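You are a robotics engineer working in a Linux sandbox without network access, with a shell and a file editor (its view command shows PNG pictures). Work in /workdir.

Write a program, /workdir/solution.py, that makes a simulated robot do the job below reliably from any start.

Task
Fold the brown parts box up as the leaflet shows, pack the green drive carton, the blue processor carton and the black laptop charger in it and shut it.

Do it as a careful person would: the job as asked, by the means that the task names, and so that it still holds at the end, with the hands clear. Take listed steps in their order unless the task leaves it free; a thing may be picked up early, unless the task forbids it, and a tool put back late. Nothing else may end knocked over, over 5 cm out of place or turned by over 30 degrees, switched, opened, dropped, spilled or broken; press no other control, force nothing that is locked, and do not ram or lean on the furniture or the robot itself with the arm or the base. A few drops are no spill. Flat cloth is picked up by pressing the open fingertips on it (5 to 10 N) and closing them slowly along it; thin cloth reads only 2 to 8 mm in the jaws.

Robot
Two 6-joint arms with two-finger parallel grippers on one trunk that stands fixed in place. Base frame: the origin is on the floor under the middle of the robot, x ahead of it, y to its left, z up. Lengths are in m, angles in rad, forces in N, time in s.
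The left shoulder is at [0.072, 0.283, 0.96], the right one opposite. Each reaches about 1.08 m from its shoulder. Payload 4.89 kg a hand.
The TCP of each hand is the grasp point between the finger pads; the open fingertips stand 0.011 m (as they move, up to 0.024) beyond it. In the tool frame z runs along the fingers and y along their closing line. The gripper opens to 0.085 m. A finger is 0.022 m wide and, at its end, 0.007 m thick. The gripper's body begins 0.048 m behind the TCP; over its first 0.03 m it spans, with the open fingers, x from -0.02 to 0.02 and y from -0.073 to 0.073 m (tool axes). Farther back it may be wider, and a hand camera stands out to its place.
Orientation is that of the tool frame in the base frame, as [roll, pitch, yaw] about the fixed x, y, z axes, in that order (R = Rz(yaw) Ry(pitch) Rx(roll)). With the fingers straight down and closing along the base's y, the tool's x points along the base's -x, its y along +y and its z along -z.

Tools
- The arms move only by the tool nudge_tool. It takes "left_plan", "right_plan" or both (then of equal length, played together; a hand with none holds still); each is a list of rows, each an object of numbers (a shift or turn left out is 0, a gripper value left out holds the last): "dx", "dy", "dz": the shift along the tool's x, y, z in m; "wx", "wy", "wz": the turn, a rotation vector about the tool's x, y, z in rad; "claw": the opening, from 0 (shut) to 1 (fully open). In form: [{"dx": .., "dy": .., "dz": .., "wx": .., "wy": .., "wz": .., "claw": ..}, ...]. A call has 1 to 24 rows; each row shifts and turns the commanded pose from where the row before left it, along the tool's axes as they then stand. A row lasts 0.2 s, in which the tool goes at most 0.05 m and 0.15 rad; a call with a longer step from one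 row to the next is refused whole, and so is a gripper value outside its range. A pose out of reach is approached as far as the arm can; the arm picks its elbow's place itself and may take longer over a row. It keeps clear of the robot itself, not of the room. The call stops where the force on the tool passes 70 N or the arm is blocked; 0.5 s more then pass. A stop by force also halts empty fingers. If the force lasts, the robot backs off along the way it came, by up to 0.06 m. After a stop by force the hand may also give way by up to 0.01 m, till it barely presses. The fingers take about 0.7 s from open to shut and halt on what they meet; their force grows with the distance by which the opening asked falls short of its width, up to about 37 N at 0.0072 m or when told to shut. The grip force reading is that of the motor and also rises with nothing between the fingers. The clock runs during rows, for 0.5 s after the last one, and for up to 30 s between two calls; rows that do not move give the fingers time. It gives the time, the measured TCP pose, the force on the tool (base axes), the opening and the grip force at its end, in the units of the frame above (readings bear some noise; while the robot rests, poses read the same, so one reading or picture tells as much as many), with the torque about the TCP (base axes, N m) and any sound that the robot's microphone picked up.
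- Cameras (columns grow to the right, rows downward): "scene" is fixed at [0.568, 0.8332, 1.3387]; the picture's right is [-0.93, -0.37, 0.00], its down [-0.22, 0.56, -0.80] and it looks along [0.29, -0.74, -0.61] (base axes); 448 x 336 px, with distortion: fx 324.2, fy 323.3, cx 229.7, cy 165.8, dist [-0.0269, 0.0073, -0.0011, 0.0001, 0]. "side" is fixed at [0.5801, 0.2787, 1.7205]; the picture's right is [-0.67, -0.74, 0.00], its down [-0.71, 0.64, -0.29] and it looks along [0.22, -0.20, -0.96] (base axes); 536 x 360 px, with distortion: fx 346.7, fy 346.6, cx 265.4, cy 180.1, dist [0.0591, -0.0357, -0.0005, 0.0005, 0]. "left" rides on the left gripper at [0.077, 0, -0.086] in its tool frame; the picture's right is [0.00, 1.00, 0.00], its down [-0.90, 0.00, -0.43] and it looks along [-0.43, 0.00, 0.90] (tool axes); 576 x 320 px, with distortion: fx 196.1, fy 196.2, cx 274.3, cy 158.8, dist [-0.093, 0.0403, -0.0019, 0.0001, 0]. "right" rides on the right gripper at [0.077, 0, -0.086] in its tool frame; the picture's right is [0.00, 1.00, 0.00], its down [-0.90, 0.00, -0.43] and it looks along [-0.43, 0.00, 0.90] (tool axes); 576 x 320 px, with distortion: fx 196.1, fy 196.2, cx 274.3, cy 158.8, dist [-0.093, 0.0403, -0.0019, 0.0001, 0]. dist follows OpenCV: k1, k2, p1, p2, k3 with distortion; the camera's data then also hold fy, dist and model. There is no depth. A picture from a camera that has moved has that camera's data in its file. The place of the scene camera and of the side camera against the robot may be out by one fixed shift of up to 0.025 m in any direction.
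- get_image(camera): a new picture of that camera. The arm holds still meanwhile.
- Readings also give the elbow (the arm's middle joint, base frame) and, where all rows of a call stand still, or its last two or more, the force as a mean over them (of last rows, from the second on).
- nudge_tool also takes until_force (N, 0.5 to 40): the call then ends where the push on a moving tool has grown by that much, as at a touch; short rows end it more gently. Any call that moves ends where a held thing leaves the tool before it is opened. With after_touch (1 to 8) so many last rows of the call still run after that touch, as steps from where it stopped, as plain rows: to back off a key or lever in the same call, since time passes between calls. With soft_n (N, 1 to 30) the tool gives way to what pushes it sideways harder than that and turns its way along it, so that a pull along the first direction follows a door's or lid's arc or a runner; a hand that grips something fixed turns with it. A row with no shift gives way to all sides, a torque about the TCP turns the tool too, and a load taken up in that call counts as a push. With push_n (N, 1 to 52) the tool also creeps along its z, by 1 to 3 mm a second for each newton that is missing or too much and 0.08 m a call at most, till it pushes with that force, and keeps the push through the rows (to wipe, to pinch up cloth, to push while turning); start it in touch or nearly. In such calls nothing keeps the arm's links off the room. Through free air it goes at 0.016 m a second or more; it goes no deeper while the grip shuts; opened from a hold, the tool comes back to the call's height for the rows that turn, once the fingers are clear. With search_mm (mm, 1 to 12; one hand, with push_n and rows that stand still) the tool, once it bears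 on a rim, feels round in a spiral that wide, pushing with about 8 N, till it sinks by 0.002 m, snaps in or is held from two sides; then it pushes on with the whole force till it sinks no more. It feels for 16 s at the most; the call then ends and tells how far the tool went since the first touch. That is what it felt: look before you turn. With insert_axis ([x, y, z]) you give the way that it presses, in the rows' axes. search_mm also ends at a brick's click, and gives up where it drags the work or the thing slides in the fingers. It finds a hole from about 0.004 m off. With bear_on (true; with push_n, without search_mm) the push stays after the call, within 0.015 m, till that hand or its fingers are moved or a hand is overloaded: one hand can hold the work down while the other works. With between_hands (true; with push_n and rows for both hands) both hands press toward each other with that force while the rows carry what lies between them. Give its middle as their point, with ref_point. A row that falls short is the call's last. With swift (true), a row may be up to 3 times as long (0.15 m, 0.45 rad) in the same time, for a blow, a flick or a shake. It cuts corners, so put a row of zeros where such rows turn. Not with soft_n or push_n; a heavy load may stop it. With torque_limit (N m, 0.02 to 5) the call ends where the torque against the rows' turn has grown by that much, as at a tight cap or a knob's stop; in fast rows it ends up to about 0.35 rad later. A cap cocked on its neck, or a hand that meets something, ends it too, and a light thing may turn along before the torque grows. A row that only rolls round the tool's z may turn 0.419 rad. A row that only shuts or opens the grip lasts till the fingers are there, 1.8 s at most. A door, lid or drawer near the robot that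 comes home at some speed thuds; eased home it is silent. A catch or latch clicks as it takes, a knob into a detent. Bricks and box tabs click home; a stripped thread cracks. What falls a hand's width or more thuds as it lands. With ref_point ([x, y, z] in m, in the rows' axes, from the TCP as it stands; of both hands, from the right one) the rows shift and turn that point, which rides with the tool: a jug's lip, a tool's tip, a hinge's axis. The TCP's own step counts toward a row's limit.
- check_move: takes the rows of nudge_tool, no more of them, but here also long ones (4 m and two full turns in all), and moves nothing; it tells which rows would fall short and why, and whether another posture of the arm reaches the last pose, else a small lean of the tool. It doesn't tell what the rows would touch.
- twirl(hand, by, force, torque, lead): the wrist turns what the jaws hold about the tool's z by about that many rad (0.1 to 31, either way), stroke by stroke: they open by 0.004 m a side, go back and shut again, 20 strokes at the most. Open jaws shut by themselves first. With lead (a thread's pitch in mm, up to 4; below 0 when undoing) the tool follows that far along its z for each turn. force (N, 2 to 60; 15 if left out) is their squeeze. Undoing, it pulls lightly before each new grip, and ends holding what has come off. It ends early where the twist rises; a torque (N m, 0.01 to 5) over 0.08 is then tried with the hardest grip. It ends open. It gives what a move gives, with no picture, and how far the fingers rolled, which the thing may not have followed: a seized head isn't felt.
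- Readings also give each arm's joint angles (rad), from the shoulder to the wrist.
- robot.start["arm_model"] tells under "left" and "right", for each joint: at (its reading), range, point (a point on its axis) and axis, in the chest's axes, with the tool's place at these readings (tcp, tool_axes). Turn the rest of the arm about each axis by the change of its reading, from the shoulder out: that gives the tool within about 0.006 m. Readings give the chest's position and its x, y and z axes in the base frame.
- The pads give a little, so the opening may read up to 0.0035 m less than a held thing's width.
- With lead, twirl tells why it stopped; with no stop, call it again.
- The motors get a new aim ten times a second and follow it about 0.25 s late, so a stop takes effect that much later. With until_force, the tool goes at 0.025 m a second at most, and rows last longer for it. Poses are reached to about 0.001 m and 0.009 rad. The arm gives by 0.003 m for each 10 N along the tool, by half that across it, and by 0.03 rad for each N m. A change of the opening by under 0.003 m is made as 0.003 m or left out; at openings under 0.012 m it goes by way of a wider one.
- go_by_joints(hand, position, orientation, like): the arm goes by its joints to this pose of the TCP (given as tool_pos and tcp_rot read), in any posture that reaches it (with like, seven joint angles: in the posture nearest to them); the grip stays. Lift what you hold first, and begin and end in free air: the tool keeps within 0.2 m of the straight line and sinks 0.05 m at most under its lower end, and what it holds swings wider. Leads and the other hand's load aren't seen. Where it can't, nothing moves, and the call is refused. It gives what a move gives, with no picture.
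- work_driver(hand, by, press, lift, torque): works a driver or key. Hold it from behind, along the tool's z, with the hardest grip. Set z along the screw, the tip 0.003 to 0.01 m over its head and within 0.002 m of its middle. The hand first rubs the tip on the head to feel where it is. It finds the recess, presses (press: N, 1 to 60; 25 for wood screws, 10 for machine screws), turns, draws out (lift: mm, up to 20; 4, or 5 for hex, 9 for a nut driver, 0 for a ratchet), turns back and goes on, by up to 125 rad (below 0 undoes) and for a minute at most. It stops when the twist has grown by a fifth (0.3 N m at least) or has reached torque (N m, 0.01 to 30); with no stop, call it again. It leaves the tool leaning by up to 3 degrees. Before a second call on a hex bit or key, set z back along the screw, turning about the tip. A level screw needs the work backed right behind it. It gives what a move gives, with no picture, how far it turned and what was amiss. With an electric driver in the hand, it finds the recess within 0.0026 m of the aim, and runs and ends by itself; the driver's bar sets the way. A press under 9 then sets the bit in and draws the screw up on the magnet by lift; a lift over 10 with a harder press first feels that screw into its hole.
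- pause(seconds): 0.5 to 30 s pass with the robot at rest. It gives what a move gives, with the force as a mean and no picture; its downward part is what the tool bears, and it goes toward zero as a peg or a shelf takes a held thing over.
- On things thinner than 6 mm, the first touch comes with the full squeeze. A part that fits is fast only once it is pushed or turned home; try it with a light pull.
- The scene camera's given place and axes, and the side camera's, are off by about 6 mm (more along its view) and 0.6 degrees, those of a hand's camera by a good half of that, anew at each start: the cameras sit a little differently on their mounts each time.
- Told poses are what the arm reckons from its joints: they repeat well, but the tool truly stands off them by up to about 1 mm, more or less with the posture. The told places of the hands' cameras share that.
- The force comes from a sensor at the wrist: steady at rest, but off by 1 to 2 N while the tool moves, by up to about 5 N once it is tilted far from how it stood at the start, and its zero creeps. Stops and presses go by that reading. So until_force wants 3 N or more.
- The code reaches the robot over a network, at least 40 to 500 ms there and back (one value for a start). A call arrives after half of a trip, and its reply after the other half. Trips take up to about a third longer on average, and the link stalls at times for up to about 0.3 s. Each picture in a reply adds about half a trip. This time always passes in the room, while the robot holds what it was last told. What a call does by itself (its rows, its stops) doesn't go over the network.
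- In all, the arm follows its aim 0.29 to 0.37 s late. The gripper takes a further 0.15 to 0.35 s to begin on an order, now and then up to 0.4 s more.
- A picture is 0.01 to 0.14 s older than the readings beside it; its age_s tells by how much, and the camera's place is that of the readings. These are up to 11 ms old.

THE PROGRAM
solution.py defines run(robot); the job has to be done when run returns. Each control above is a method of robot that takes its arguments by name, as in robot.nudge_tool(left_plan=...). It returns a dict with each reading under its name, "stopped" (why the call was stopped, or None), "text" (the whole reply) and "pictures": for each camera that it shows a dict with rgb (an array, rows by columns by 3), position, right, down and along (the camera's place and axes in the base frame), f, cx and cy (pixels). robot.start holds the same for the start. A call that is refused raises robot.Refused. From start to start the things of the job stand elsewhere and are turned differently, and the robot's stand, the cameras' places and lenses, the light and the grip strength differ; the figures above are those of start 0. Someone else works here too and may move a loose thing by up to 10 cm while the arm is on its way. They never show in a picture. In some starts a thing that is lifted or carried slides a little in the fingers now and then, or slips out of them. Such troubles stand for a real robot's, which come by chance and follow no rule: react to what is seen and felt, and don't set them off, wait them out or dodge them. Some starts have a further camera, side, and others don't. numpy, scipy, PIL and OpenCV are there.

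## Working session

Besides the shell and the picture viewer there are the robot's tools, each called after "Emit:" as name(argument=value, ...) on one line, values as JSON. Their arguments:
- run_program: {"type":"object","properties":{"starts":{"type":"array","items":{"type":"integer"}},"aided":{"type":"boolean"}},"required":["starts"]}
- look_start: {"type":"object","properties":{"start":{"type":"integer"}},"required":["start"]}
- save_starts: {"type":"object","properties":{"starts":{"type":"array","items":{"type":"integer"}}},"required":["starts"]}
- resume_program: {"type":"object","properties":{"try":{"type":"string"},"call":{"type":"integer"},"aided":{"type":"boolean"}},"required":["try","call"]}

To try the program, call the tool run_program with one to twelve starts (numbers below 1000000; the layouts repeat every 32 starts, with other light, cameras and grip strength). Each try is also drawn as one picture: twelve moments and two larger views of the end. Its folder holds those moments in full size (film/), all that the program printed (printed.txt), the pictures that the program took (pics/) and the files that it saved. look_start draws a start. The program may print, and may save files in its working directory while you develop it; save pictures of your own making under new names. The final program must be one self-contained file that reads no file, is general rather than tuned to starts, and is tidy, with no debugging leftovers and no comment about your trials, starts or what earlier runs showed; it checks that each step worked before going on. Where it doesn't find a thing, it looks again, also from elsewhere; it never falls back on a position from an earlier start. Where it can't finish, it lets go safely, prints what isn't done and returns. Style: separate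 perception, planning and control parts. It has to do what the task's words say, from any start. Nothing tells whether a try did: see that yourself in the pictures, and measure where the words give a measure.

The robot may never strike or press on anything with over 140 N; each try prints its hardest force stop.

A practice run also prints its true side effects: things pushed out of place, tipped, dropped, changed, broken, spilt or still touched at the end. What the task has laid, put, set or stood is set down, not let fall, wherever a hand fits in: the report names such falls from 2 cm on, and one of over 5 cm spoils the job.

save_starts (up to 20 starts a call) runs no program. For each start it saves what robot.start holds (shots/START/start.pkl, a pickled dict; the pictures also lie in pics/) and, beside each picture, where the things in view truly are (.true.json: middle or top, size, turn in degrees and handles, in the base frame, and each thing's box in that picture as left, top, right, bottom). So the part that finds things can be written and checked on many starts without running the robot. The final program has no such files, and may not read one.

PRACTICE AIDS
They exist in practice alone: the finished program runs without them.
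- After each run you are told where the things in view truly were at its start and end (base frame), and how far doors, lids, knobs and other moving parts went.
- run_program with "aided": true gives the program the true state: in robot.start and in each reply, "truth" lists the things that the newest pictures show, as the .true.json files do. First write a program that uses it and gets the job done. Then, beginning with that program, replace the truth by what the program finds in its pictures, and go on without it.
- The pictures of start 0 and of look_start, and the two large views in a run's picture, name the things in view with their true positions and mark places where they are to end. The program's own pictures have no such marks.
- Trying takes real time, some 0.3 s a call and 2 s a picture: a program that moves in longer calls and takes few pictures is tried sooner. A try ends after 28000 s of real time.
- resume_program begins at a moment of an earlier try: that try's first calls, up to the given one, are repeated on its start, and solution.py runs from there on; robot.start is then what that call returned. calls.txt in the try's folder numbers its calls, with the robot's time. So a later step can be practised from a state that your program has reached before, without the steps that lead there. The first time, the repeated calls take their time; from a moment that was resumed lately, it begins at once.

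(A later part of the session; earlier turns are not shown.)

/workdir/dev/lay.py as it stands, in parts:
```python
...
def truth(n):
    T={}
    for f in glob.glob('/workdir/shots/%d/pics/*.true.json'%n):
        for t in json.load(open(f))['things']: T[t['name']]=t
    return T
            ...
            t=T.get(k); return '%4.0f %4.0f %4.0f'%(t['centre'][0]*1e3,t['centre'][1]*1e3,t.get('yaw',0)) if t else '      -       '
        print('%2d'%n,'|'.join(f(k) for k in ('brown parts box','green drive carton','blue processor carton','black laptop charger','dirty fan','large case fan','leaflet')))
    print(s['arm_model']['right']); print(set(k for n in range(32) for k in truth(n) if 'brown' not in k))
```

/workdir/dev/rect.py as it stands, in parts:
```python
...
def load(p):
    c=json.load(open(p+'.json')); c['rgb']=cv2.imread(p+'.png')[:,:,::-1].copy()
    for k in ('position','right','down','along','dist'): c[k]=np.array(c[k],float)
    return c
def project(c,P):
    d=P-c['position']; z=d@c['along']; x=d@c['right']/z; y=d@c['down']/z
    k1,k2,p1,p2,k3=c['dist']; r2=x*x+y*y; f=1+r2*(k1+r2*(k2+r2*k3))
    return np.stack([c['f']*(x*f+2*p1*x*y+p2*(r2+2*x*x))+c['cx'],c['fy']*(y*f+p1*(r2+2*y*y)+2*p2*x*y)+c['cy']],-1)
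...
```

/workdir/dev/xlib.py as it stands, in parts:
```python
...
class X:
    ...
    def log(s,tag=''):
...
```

View /workdir/tmp/a.png

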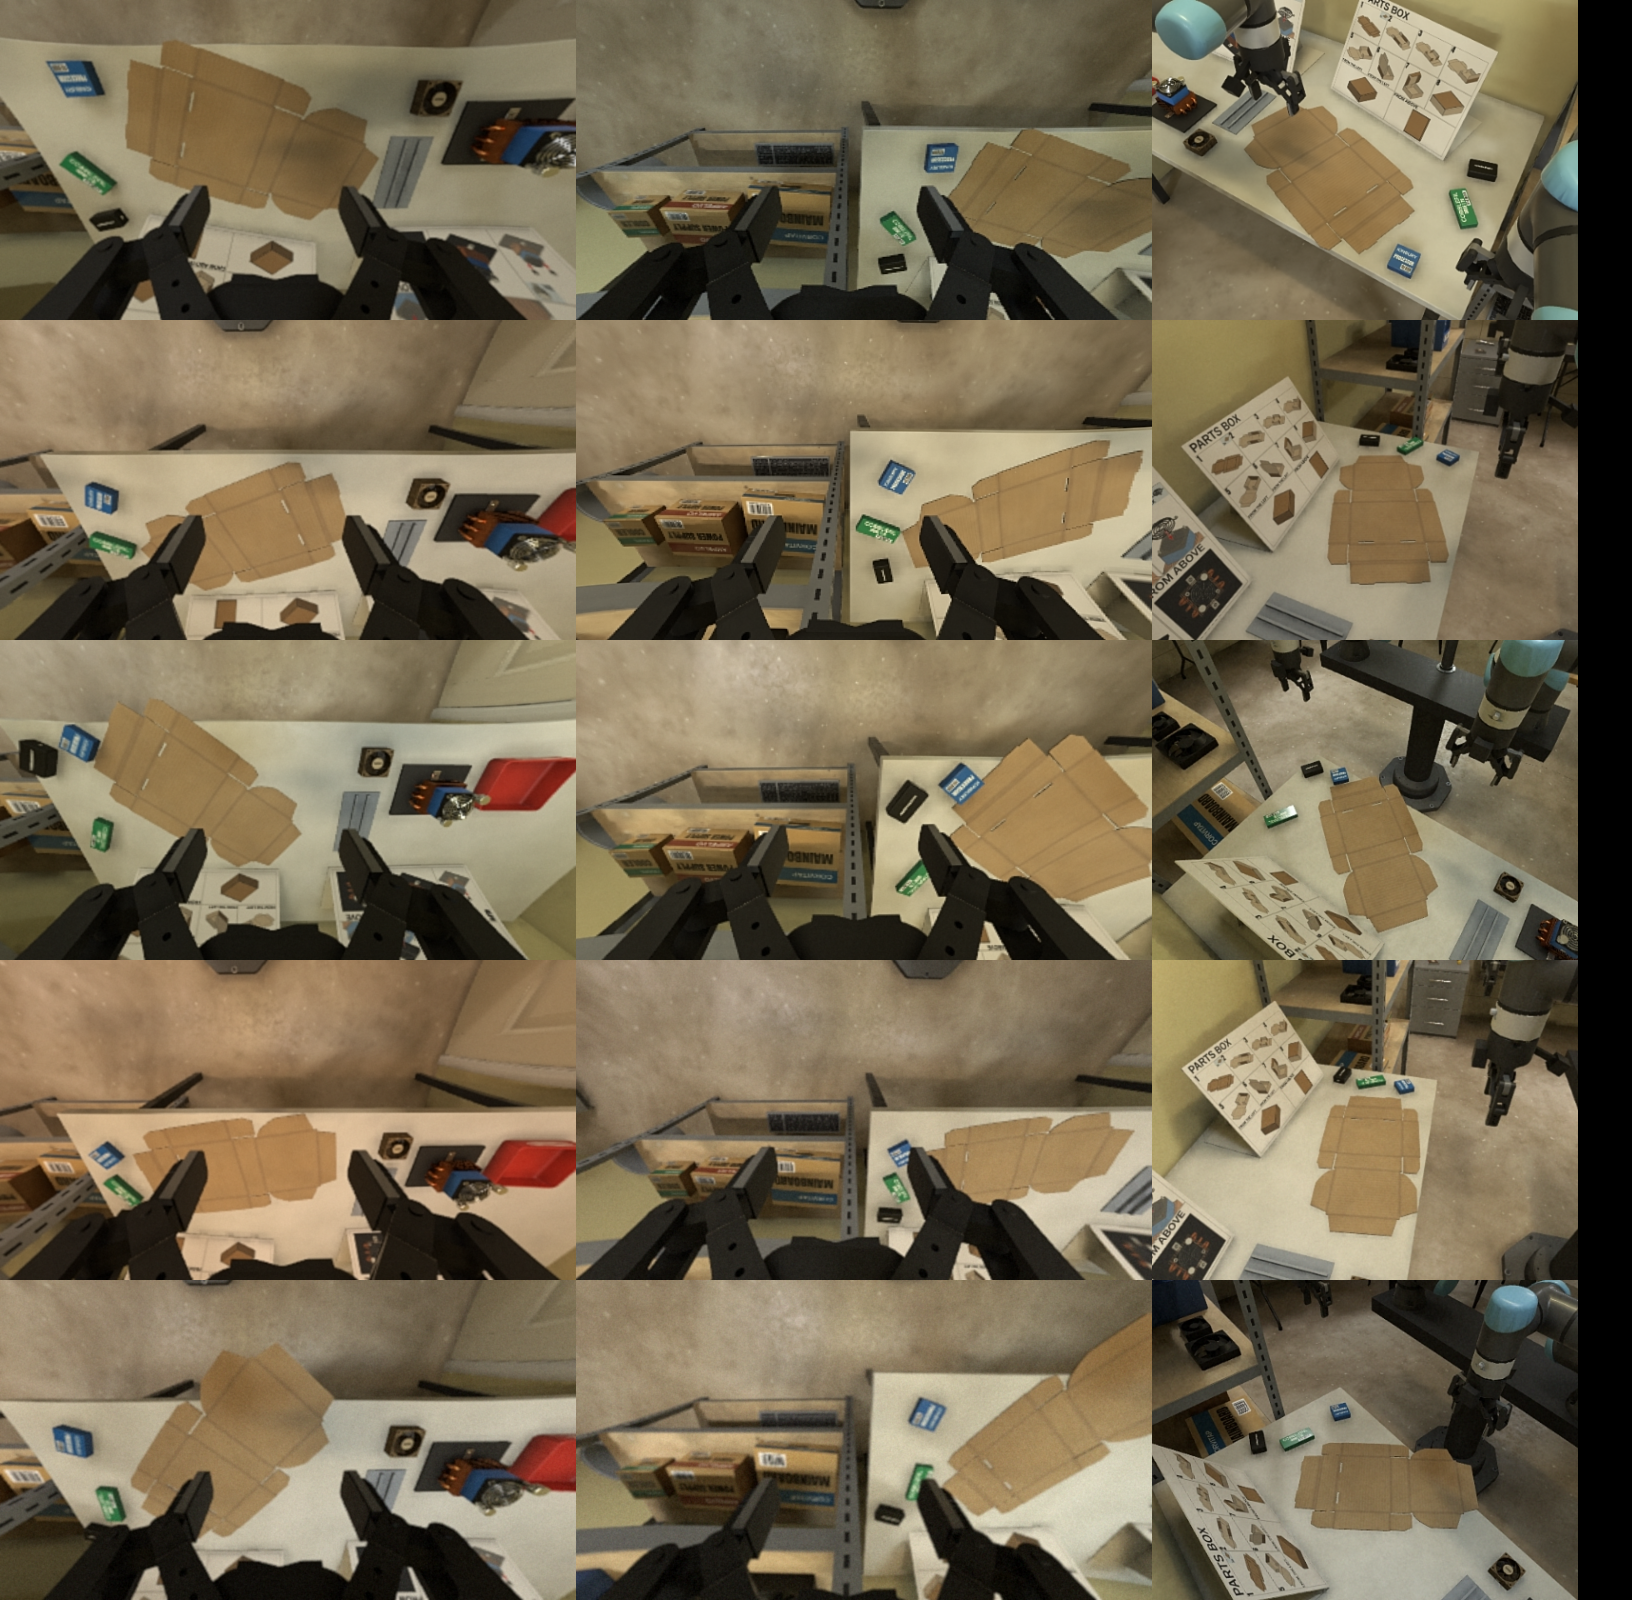

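```bash
cd /workdir; python3 - <<'EOF'
import cv2,numpy as np,sys
sys.path.insert(0,'dev')
from rect import *
ims=[]
for p,dx,dy in (('runs/025_start9/pics/211_right',0,0),('runs/025_start9/pics/226_right',0,0),('shots/5/pics/000_right',0,-.1),('shots/5/pics/000_scene',0,-.1),('shots/22/pics/000_scene',.05,-.1),('shots/28/pics/000_scene',0,0)):
    c=load(p); im=cv2.resize(c['rgb'][:,:,::-1],None,fx=2,fy=2,interpolation=cv2.INTER_CUBIC)
    def line(a,b,col):
        P=np.linspace(a,b,40)+[dx,dy,0]; ok=(P-c['position'])@c['along']>0.03
        uv=project(c,P[ok])*2+.5; uv=uv[(np.abs(uv)<1500).all(1)]
        cv2.polylines(im,[np.int32(uv)],False,col,1)
    for x,y,col in ((.78,-.27,(0,0,255)),(.82,-.27,(0,255,0)),(.78,-.31,(255,0,0))): line([x,y,0],[x,y,1.5],col)
    line([.57,-.25,.74],[.57,.6,.74],(0,255,255)); line([.57,-.25,.74],[1.2,-.25,.74],(0,255,255))
    ims.append(cv2.copyMakeBorder(im,0,700,0,600,0)[:640,:900])
cv2.imwrite('tmp/a.png',np.vstack([np.hstack(ims[i:i+2]) for i in (0,2,4)]))
EOF
```

```text
(no output)
```

View /workdir/tmp/a.png

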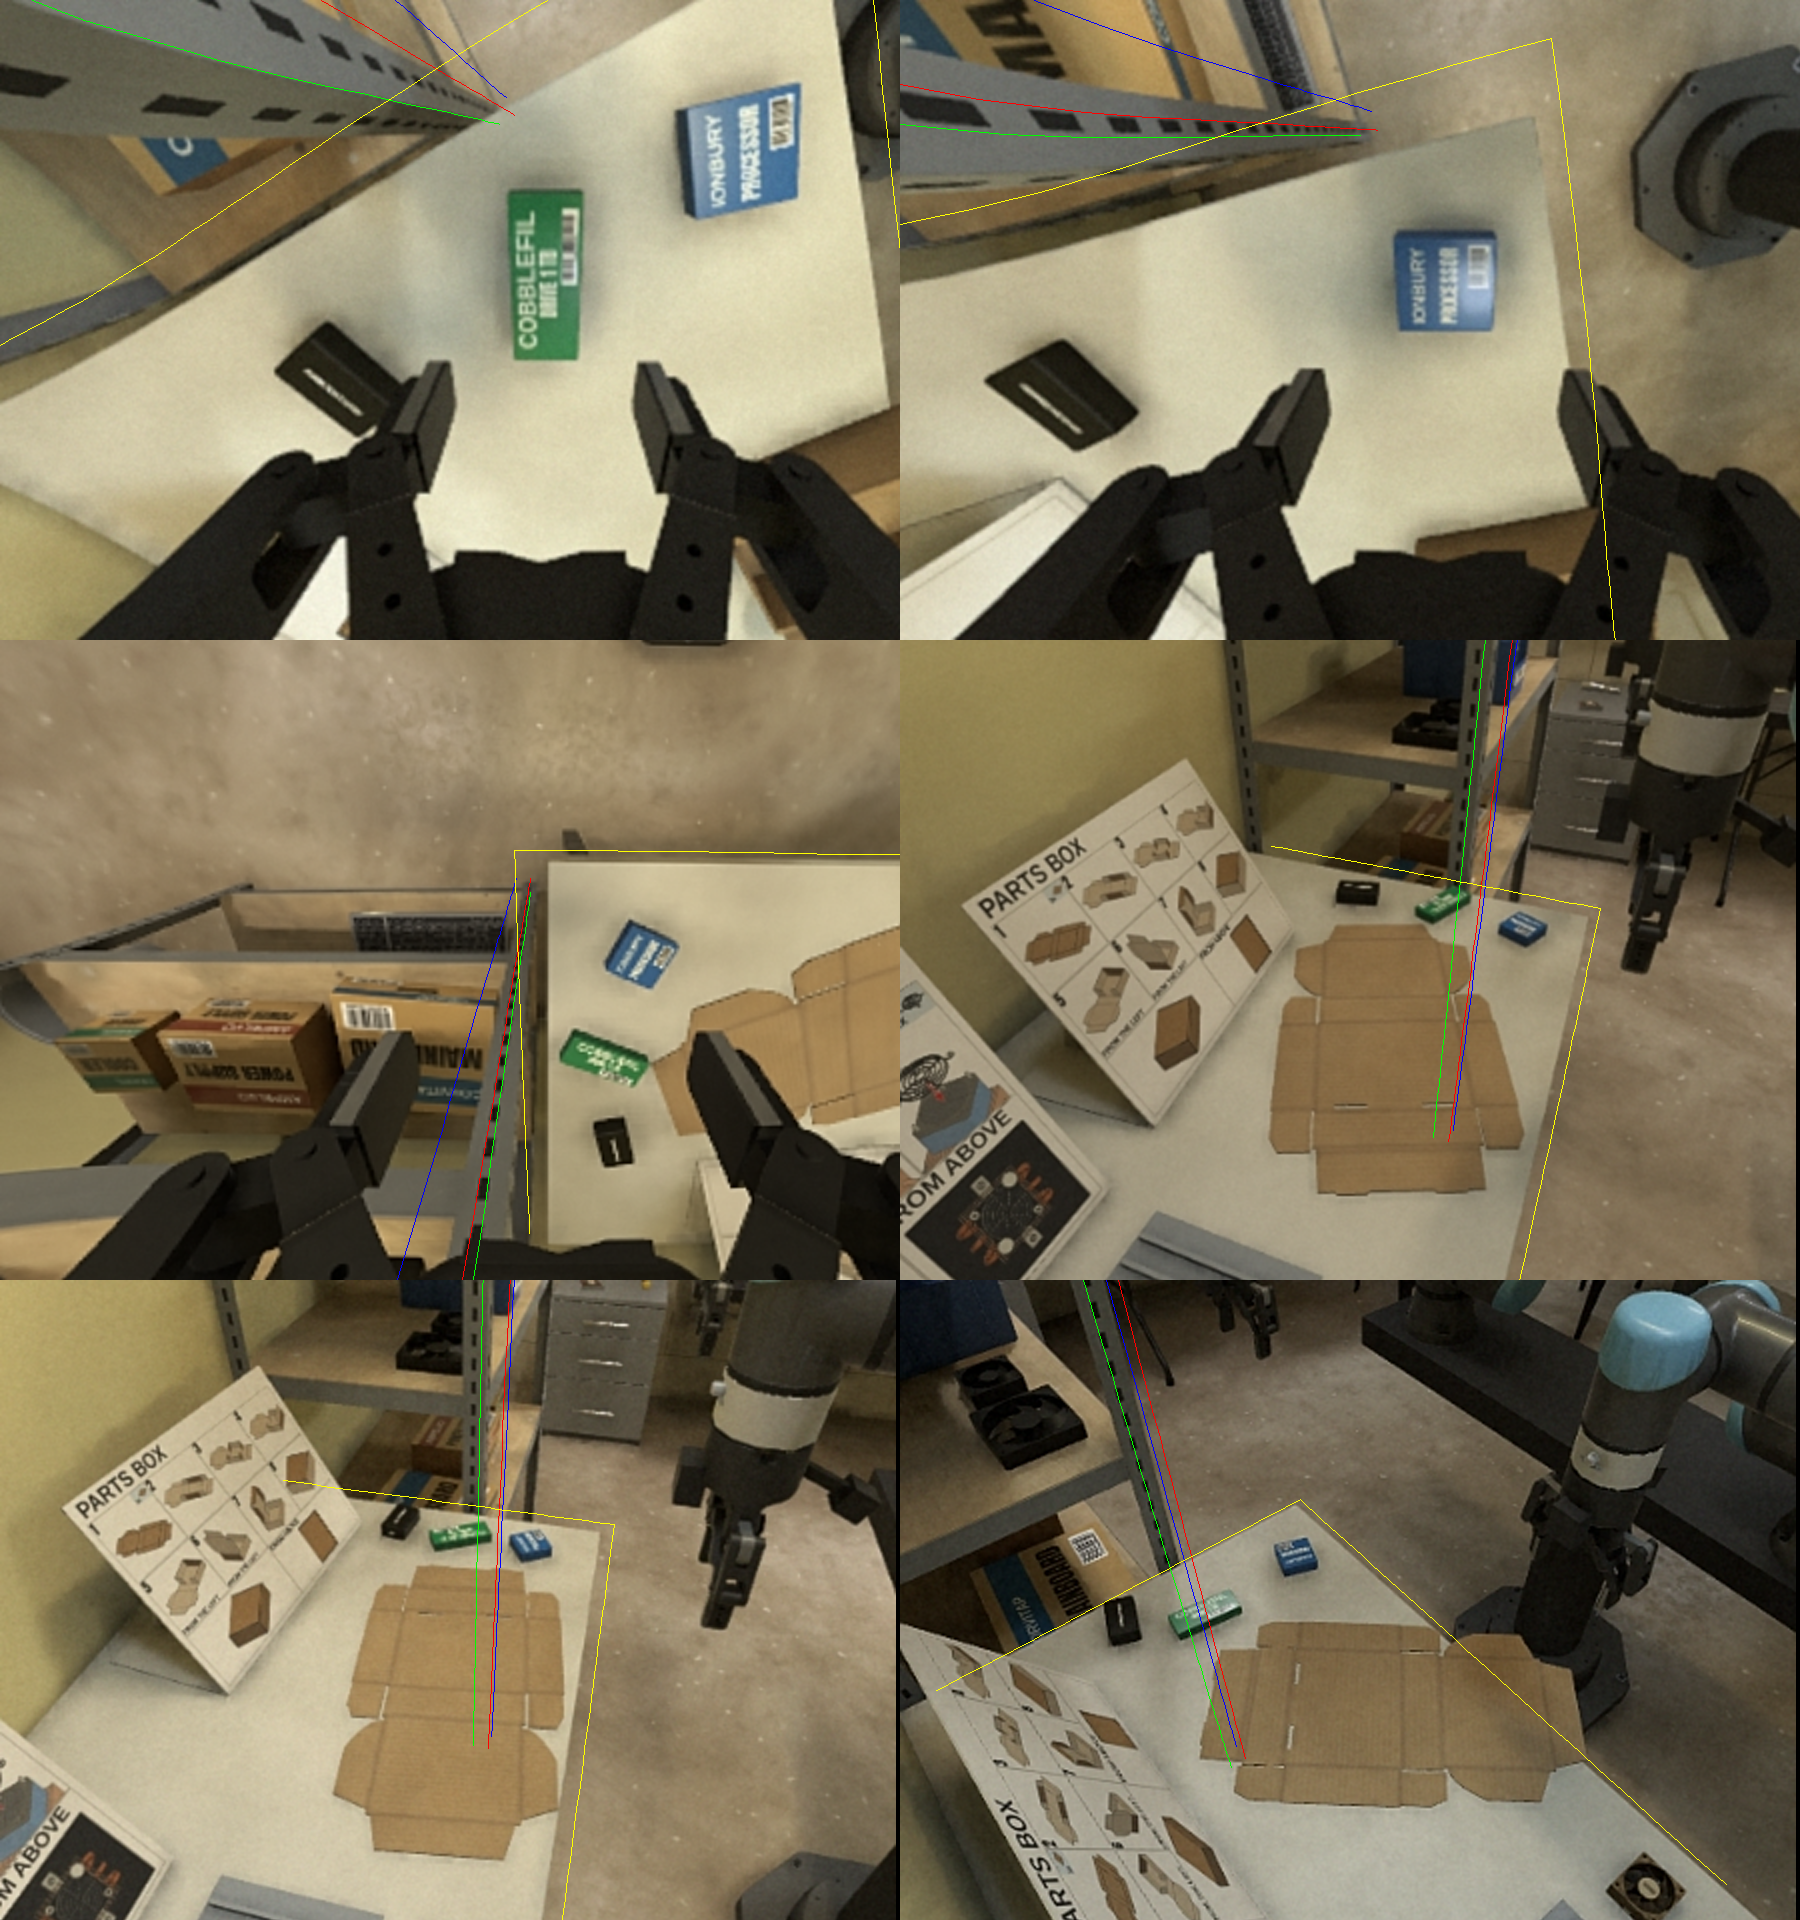

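```bash
cd /workdir; cat > dev/cols.py <<'EOF'
import sys; sys.path.insert(0,'dev')
from rect import *; from lay import truth
import collections
S=collections.defaultdict(list)
OFF={1:(0,.1),3:(0,.05),5:(0,-.1),6:(.05,.05),10:(.05,0),13:(.05,.05),19:(0,.05),22:(.05,-.1),23:(.05,-.1),25:(0,-.05),26:(.05,0),29:(.05,-.05),30:(.05,0)}
for n in range(32):
    T=truth(n); dx,dy=OFF.get(n,(0,0))
    for cam in ('left','right'):
        c=load('shots/%d/pics/000_%s'%(n,cam)); im=cv2.GaussianBlur(c['rgb'].astype(np.float32),(0,0),.8)
        def get(P):
            uv=project(c,P); ok=(uv[:,0]>5)&(uv[:,0]<570)&(uv[:,1]>5)&((uv[:,1]<172)|(np.abs(uv[:,0]-277)>90+1.3*(uv[:,1]-172)))&(uv[:,1]<315)
            uv=np.int32(uv[ok]+.5); return np.log(im[uv[:,1],uv[:,0]]+4)
        def patch(cx,cy,z,w,h,yaw=0):
            g=np.stack(np.meshgrid(np.linspace(-w/2,w/2,15),np.linspace(-h/2,h/2,15)),-1).reshape(-1,2); a=np.radians(yaw)
            g=g@np.array([[np.cos(a),np.sin(a)],[-np.sin(a),np.cos(a)]])+[cx,cy]; return np.c_[g,g[:,0]*0+z]
        tab=get(patch(.78+dx,.15+dy,.74,.38,.72))
        if len(tab)<20: continue
        ref=np.median(tab[tab[:,2]>=np.percentile(tab[:,2],85)],0)
        def add(k,l):
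            l=l-ref; S[k].append(np.c_[l.mean(1),l[:,0]-l[:,2],l[:,1]-(l[:,0]+l[:,2])/2])
        add('table',tab[(tab[:,2]-ref[2]>-.38)&((tab-ref)@[1,0,-1]<.2)])
        b=T['brown parts box']; add('card',get(patch(*b['centre'],.26,.24,b['yaw'])))
        for k in ('green drive carton','blue processor carton','black laptop charger'):
            t=T[k]; add(k[:5],get(patch(*t['centre'][:2],t['foot_top_z'][1],t['size'][0]-.012,t['size'][1]-.012,t['yaw'])))
        add('rest',get(patch(.825+dx,.55+dy,.75,.15,.06)))
        add('floor',get(patch(.52+dx,.15+dy,.74,.08,.6)))
        S['ref'].append(np.array([[np.exp(ref).mean(),ref[0]-ref[2],ref[1]-(ref[0]+ref[2])/2]]))
np.set_printoptions(precision=2,suppress=True,linewidth=200)
for k,v in S.items():
    v=np.vstack(v); print('%-6s'%k,len(v),*[np.percentile(v[:,i],[1,10,50,90,99]) for i in range(3)])
EOF
python3 dev/cols.py; python3 - <<'EOF'
import pickle
s=pickle.load(open('/workdir/shots/0/start.pkl','rb')); print(s['arm_model']['left']['point'],s['arm_model']['left']['axis'],s['arm_model']['left']['at'],s['arm_model']['left']['tcp']); print([k for k in s]); print(s['pictures']['left'].keys())
EOF
```

```text
table  3705 [-0.62 -0.24 -0.07  0.01  0.05] [-0.68 -0.06  0.01  0.08  0.15] [-0.03 -0.01  0.    0.02  0.07]
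card   8521 [-0.65 -0.53 -0.43 -0.36 -0.26] [0.21 0.37 0.41 0.47 0.54] [0.01 0.03 0.05 0.06 0.07]
green  6955 [-1.02 -0.91 -0.46 -0.17 -0.04] [-0.58 -0.44 -0.16 -0.06  0.02] [0.03 0.12 0.27 0.61 0.7 ]
blue   11823 [-0.93 -0.79 -0.45 -0.14 -0.01] [-1.27 -0.95 -0.5  -0.2  -0.01] [-0.04 -0.03 -0.01  0.03  0.1 ]
black  3059 [-2.08 -1.95 -1.61 -0.47 -0.09] [-0.02  0.01  0.25  0.44  0.55] [-0.01  0.    0.07  0.14  0.18]
rest   2585 [-1.25 -0.83 -0.46 -0.25 -0.08] [-0.26 -0.23 -0.17 -0.08  0.03] [-0.05 -0.04 -0.02 -0.    0.02]
floor  10777 [-1.61 -0.82 -0.44 -0.25 -0.15] [0.04 0.08 0.16 0.26 0.42] [-0.03 -0.01  0.01  0.03  0.09]
ref    64 [149.26 157.08 180.69 202.62 211.97] [0.12 0.16 0.23 0.29 0.34] [0.03 0.04 0.07 0.09 0.1 ]
[[0.06, 0.42, 0.0], [0.0722, 0.2825, 0.0], [0.0722, 0.2825, 0.0], [0.0849, 0.4152, 0.4243], [0.4558, 0.4482, 0.3019], [0.4671, 0.3218, 0.3019], [0.5666, 0.3306, 0.2018]] [[0.0, 0.0, -1.0], [-0.0888, 0.9961, 0.0], [0.0, 0.0, 0.0], [-0.0888, 0.9961, 0.0], [0.0888, -0.9961, 0.0], [0.9961, 0.0888, -0.001], [0.001, 0.0001, 1.0]] [-0.08884, 0.05742, 0.00017, 1.83085, 1.88722, 1.5708, -0.08849] [0.5665, 0.3306, 0.0598]
['stopped', 'text', 'clock', 'left_tool_pos', 'left_tcp_rot', 'left_contact_force', 'left_ft_torque', 'left_finger_gap', 'left_finger_force', 'left_joint angles', 'left_elbow', 'right_tool_pos', 'right_tcp_rot', 'right_contact_force', 'right_ft_torque', 'right_finger_gap', 'right_finger_force', 'right_joint angles', 'right_elbow', 'chest position', 'chest axes', 'pictures', 'arm_model']
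dict_keys(['position', 'right', 'down', 'along', 'f', 'cx', 'cy', 'fy', 'dist', 'model', 'age_s', 'rgb'])
```

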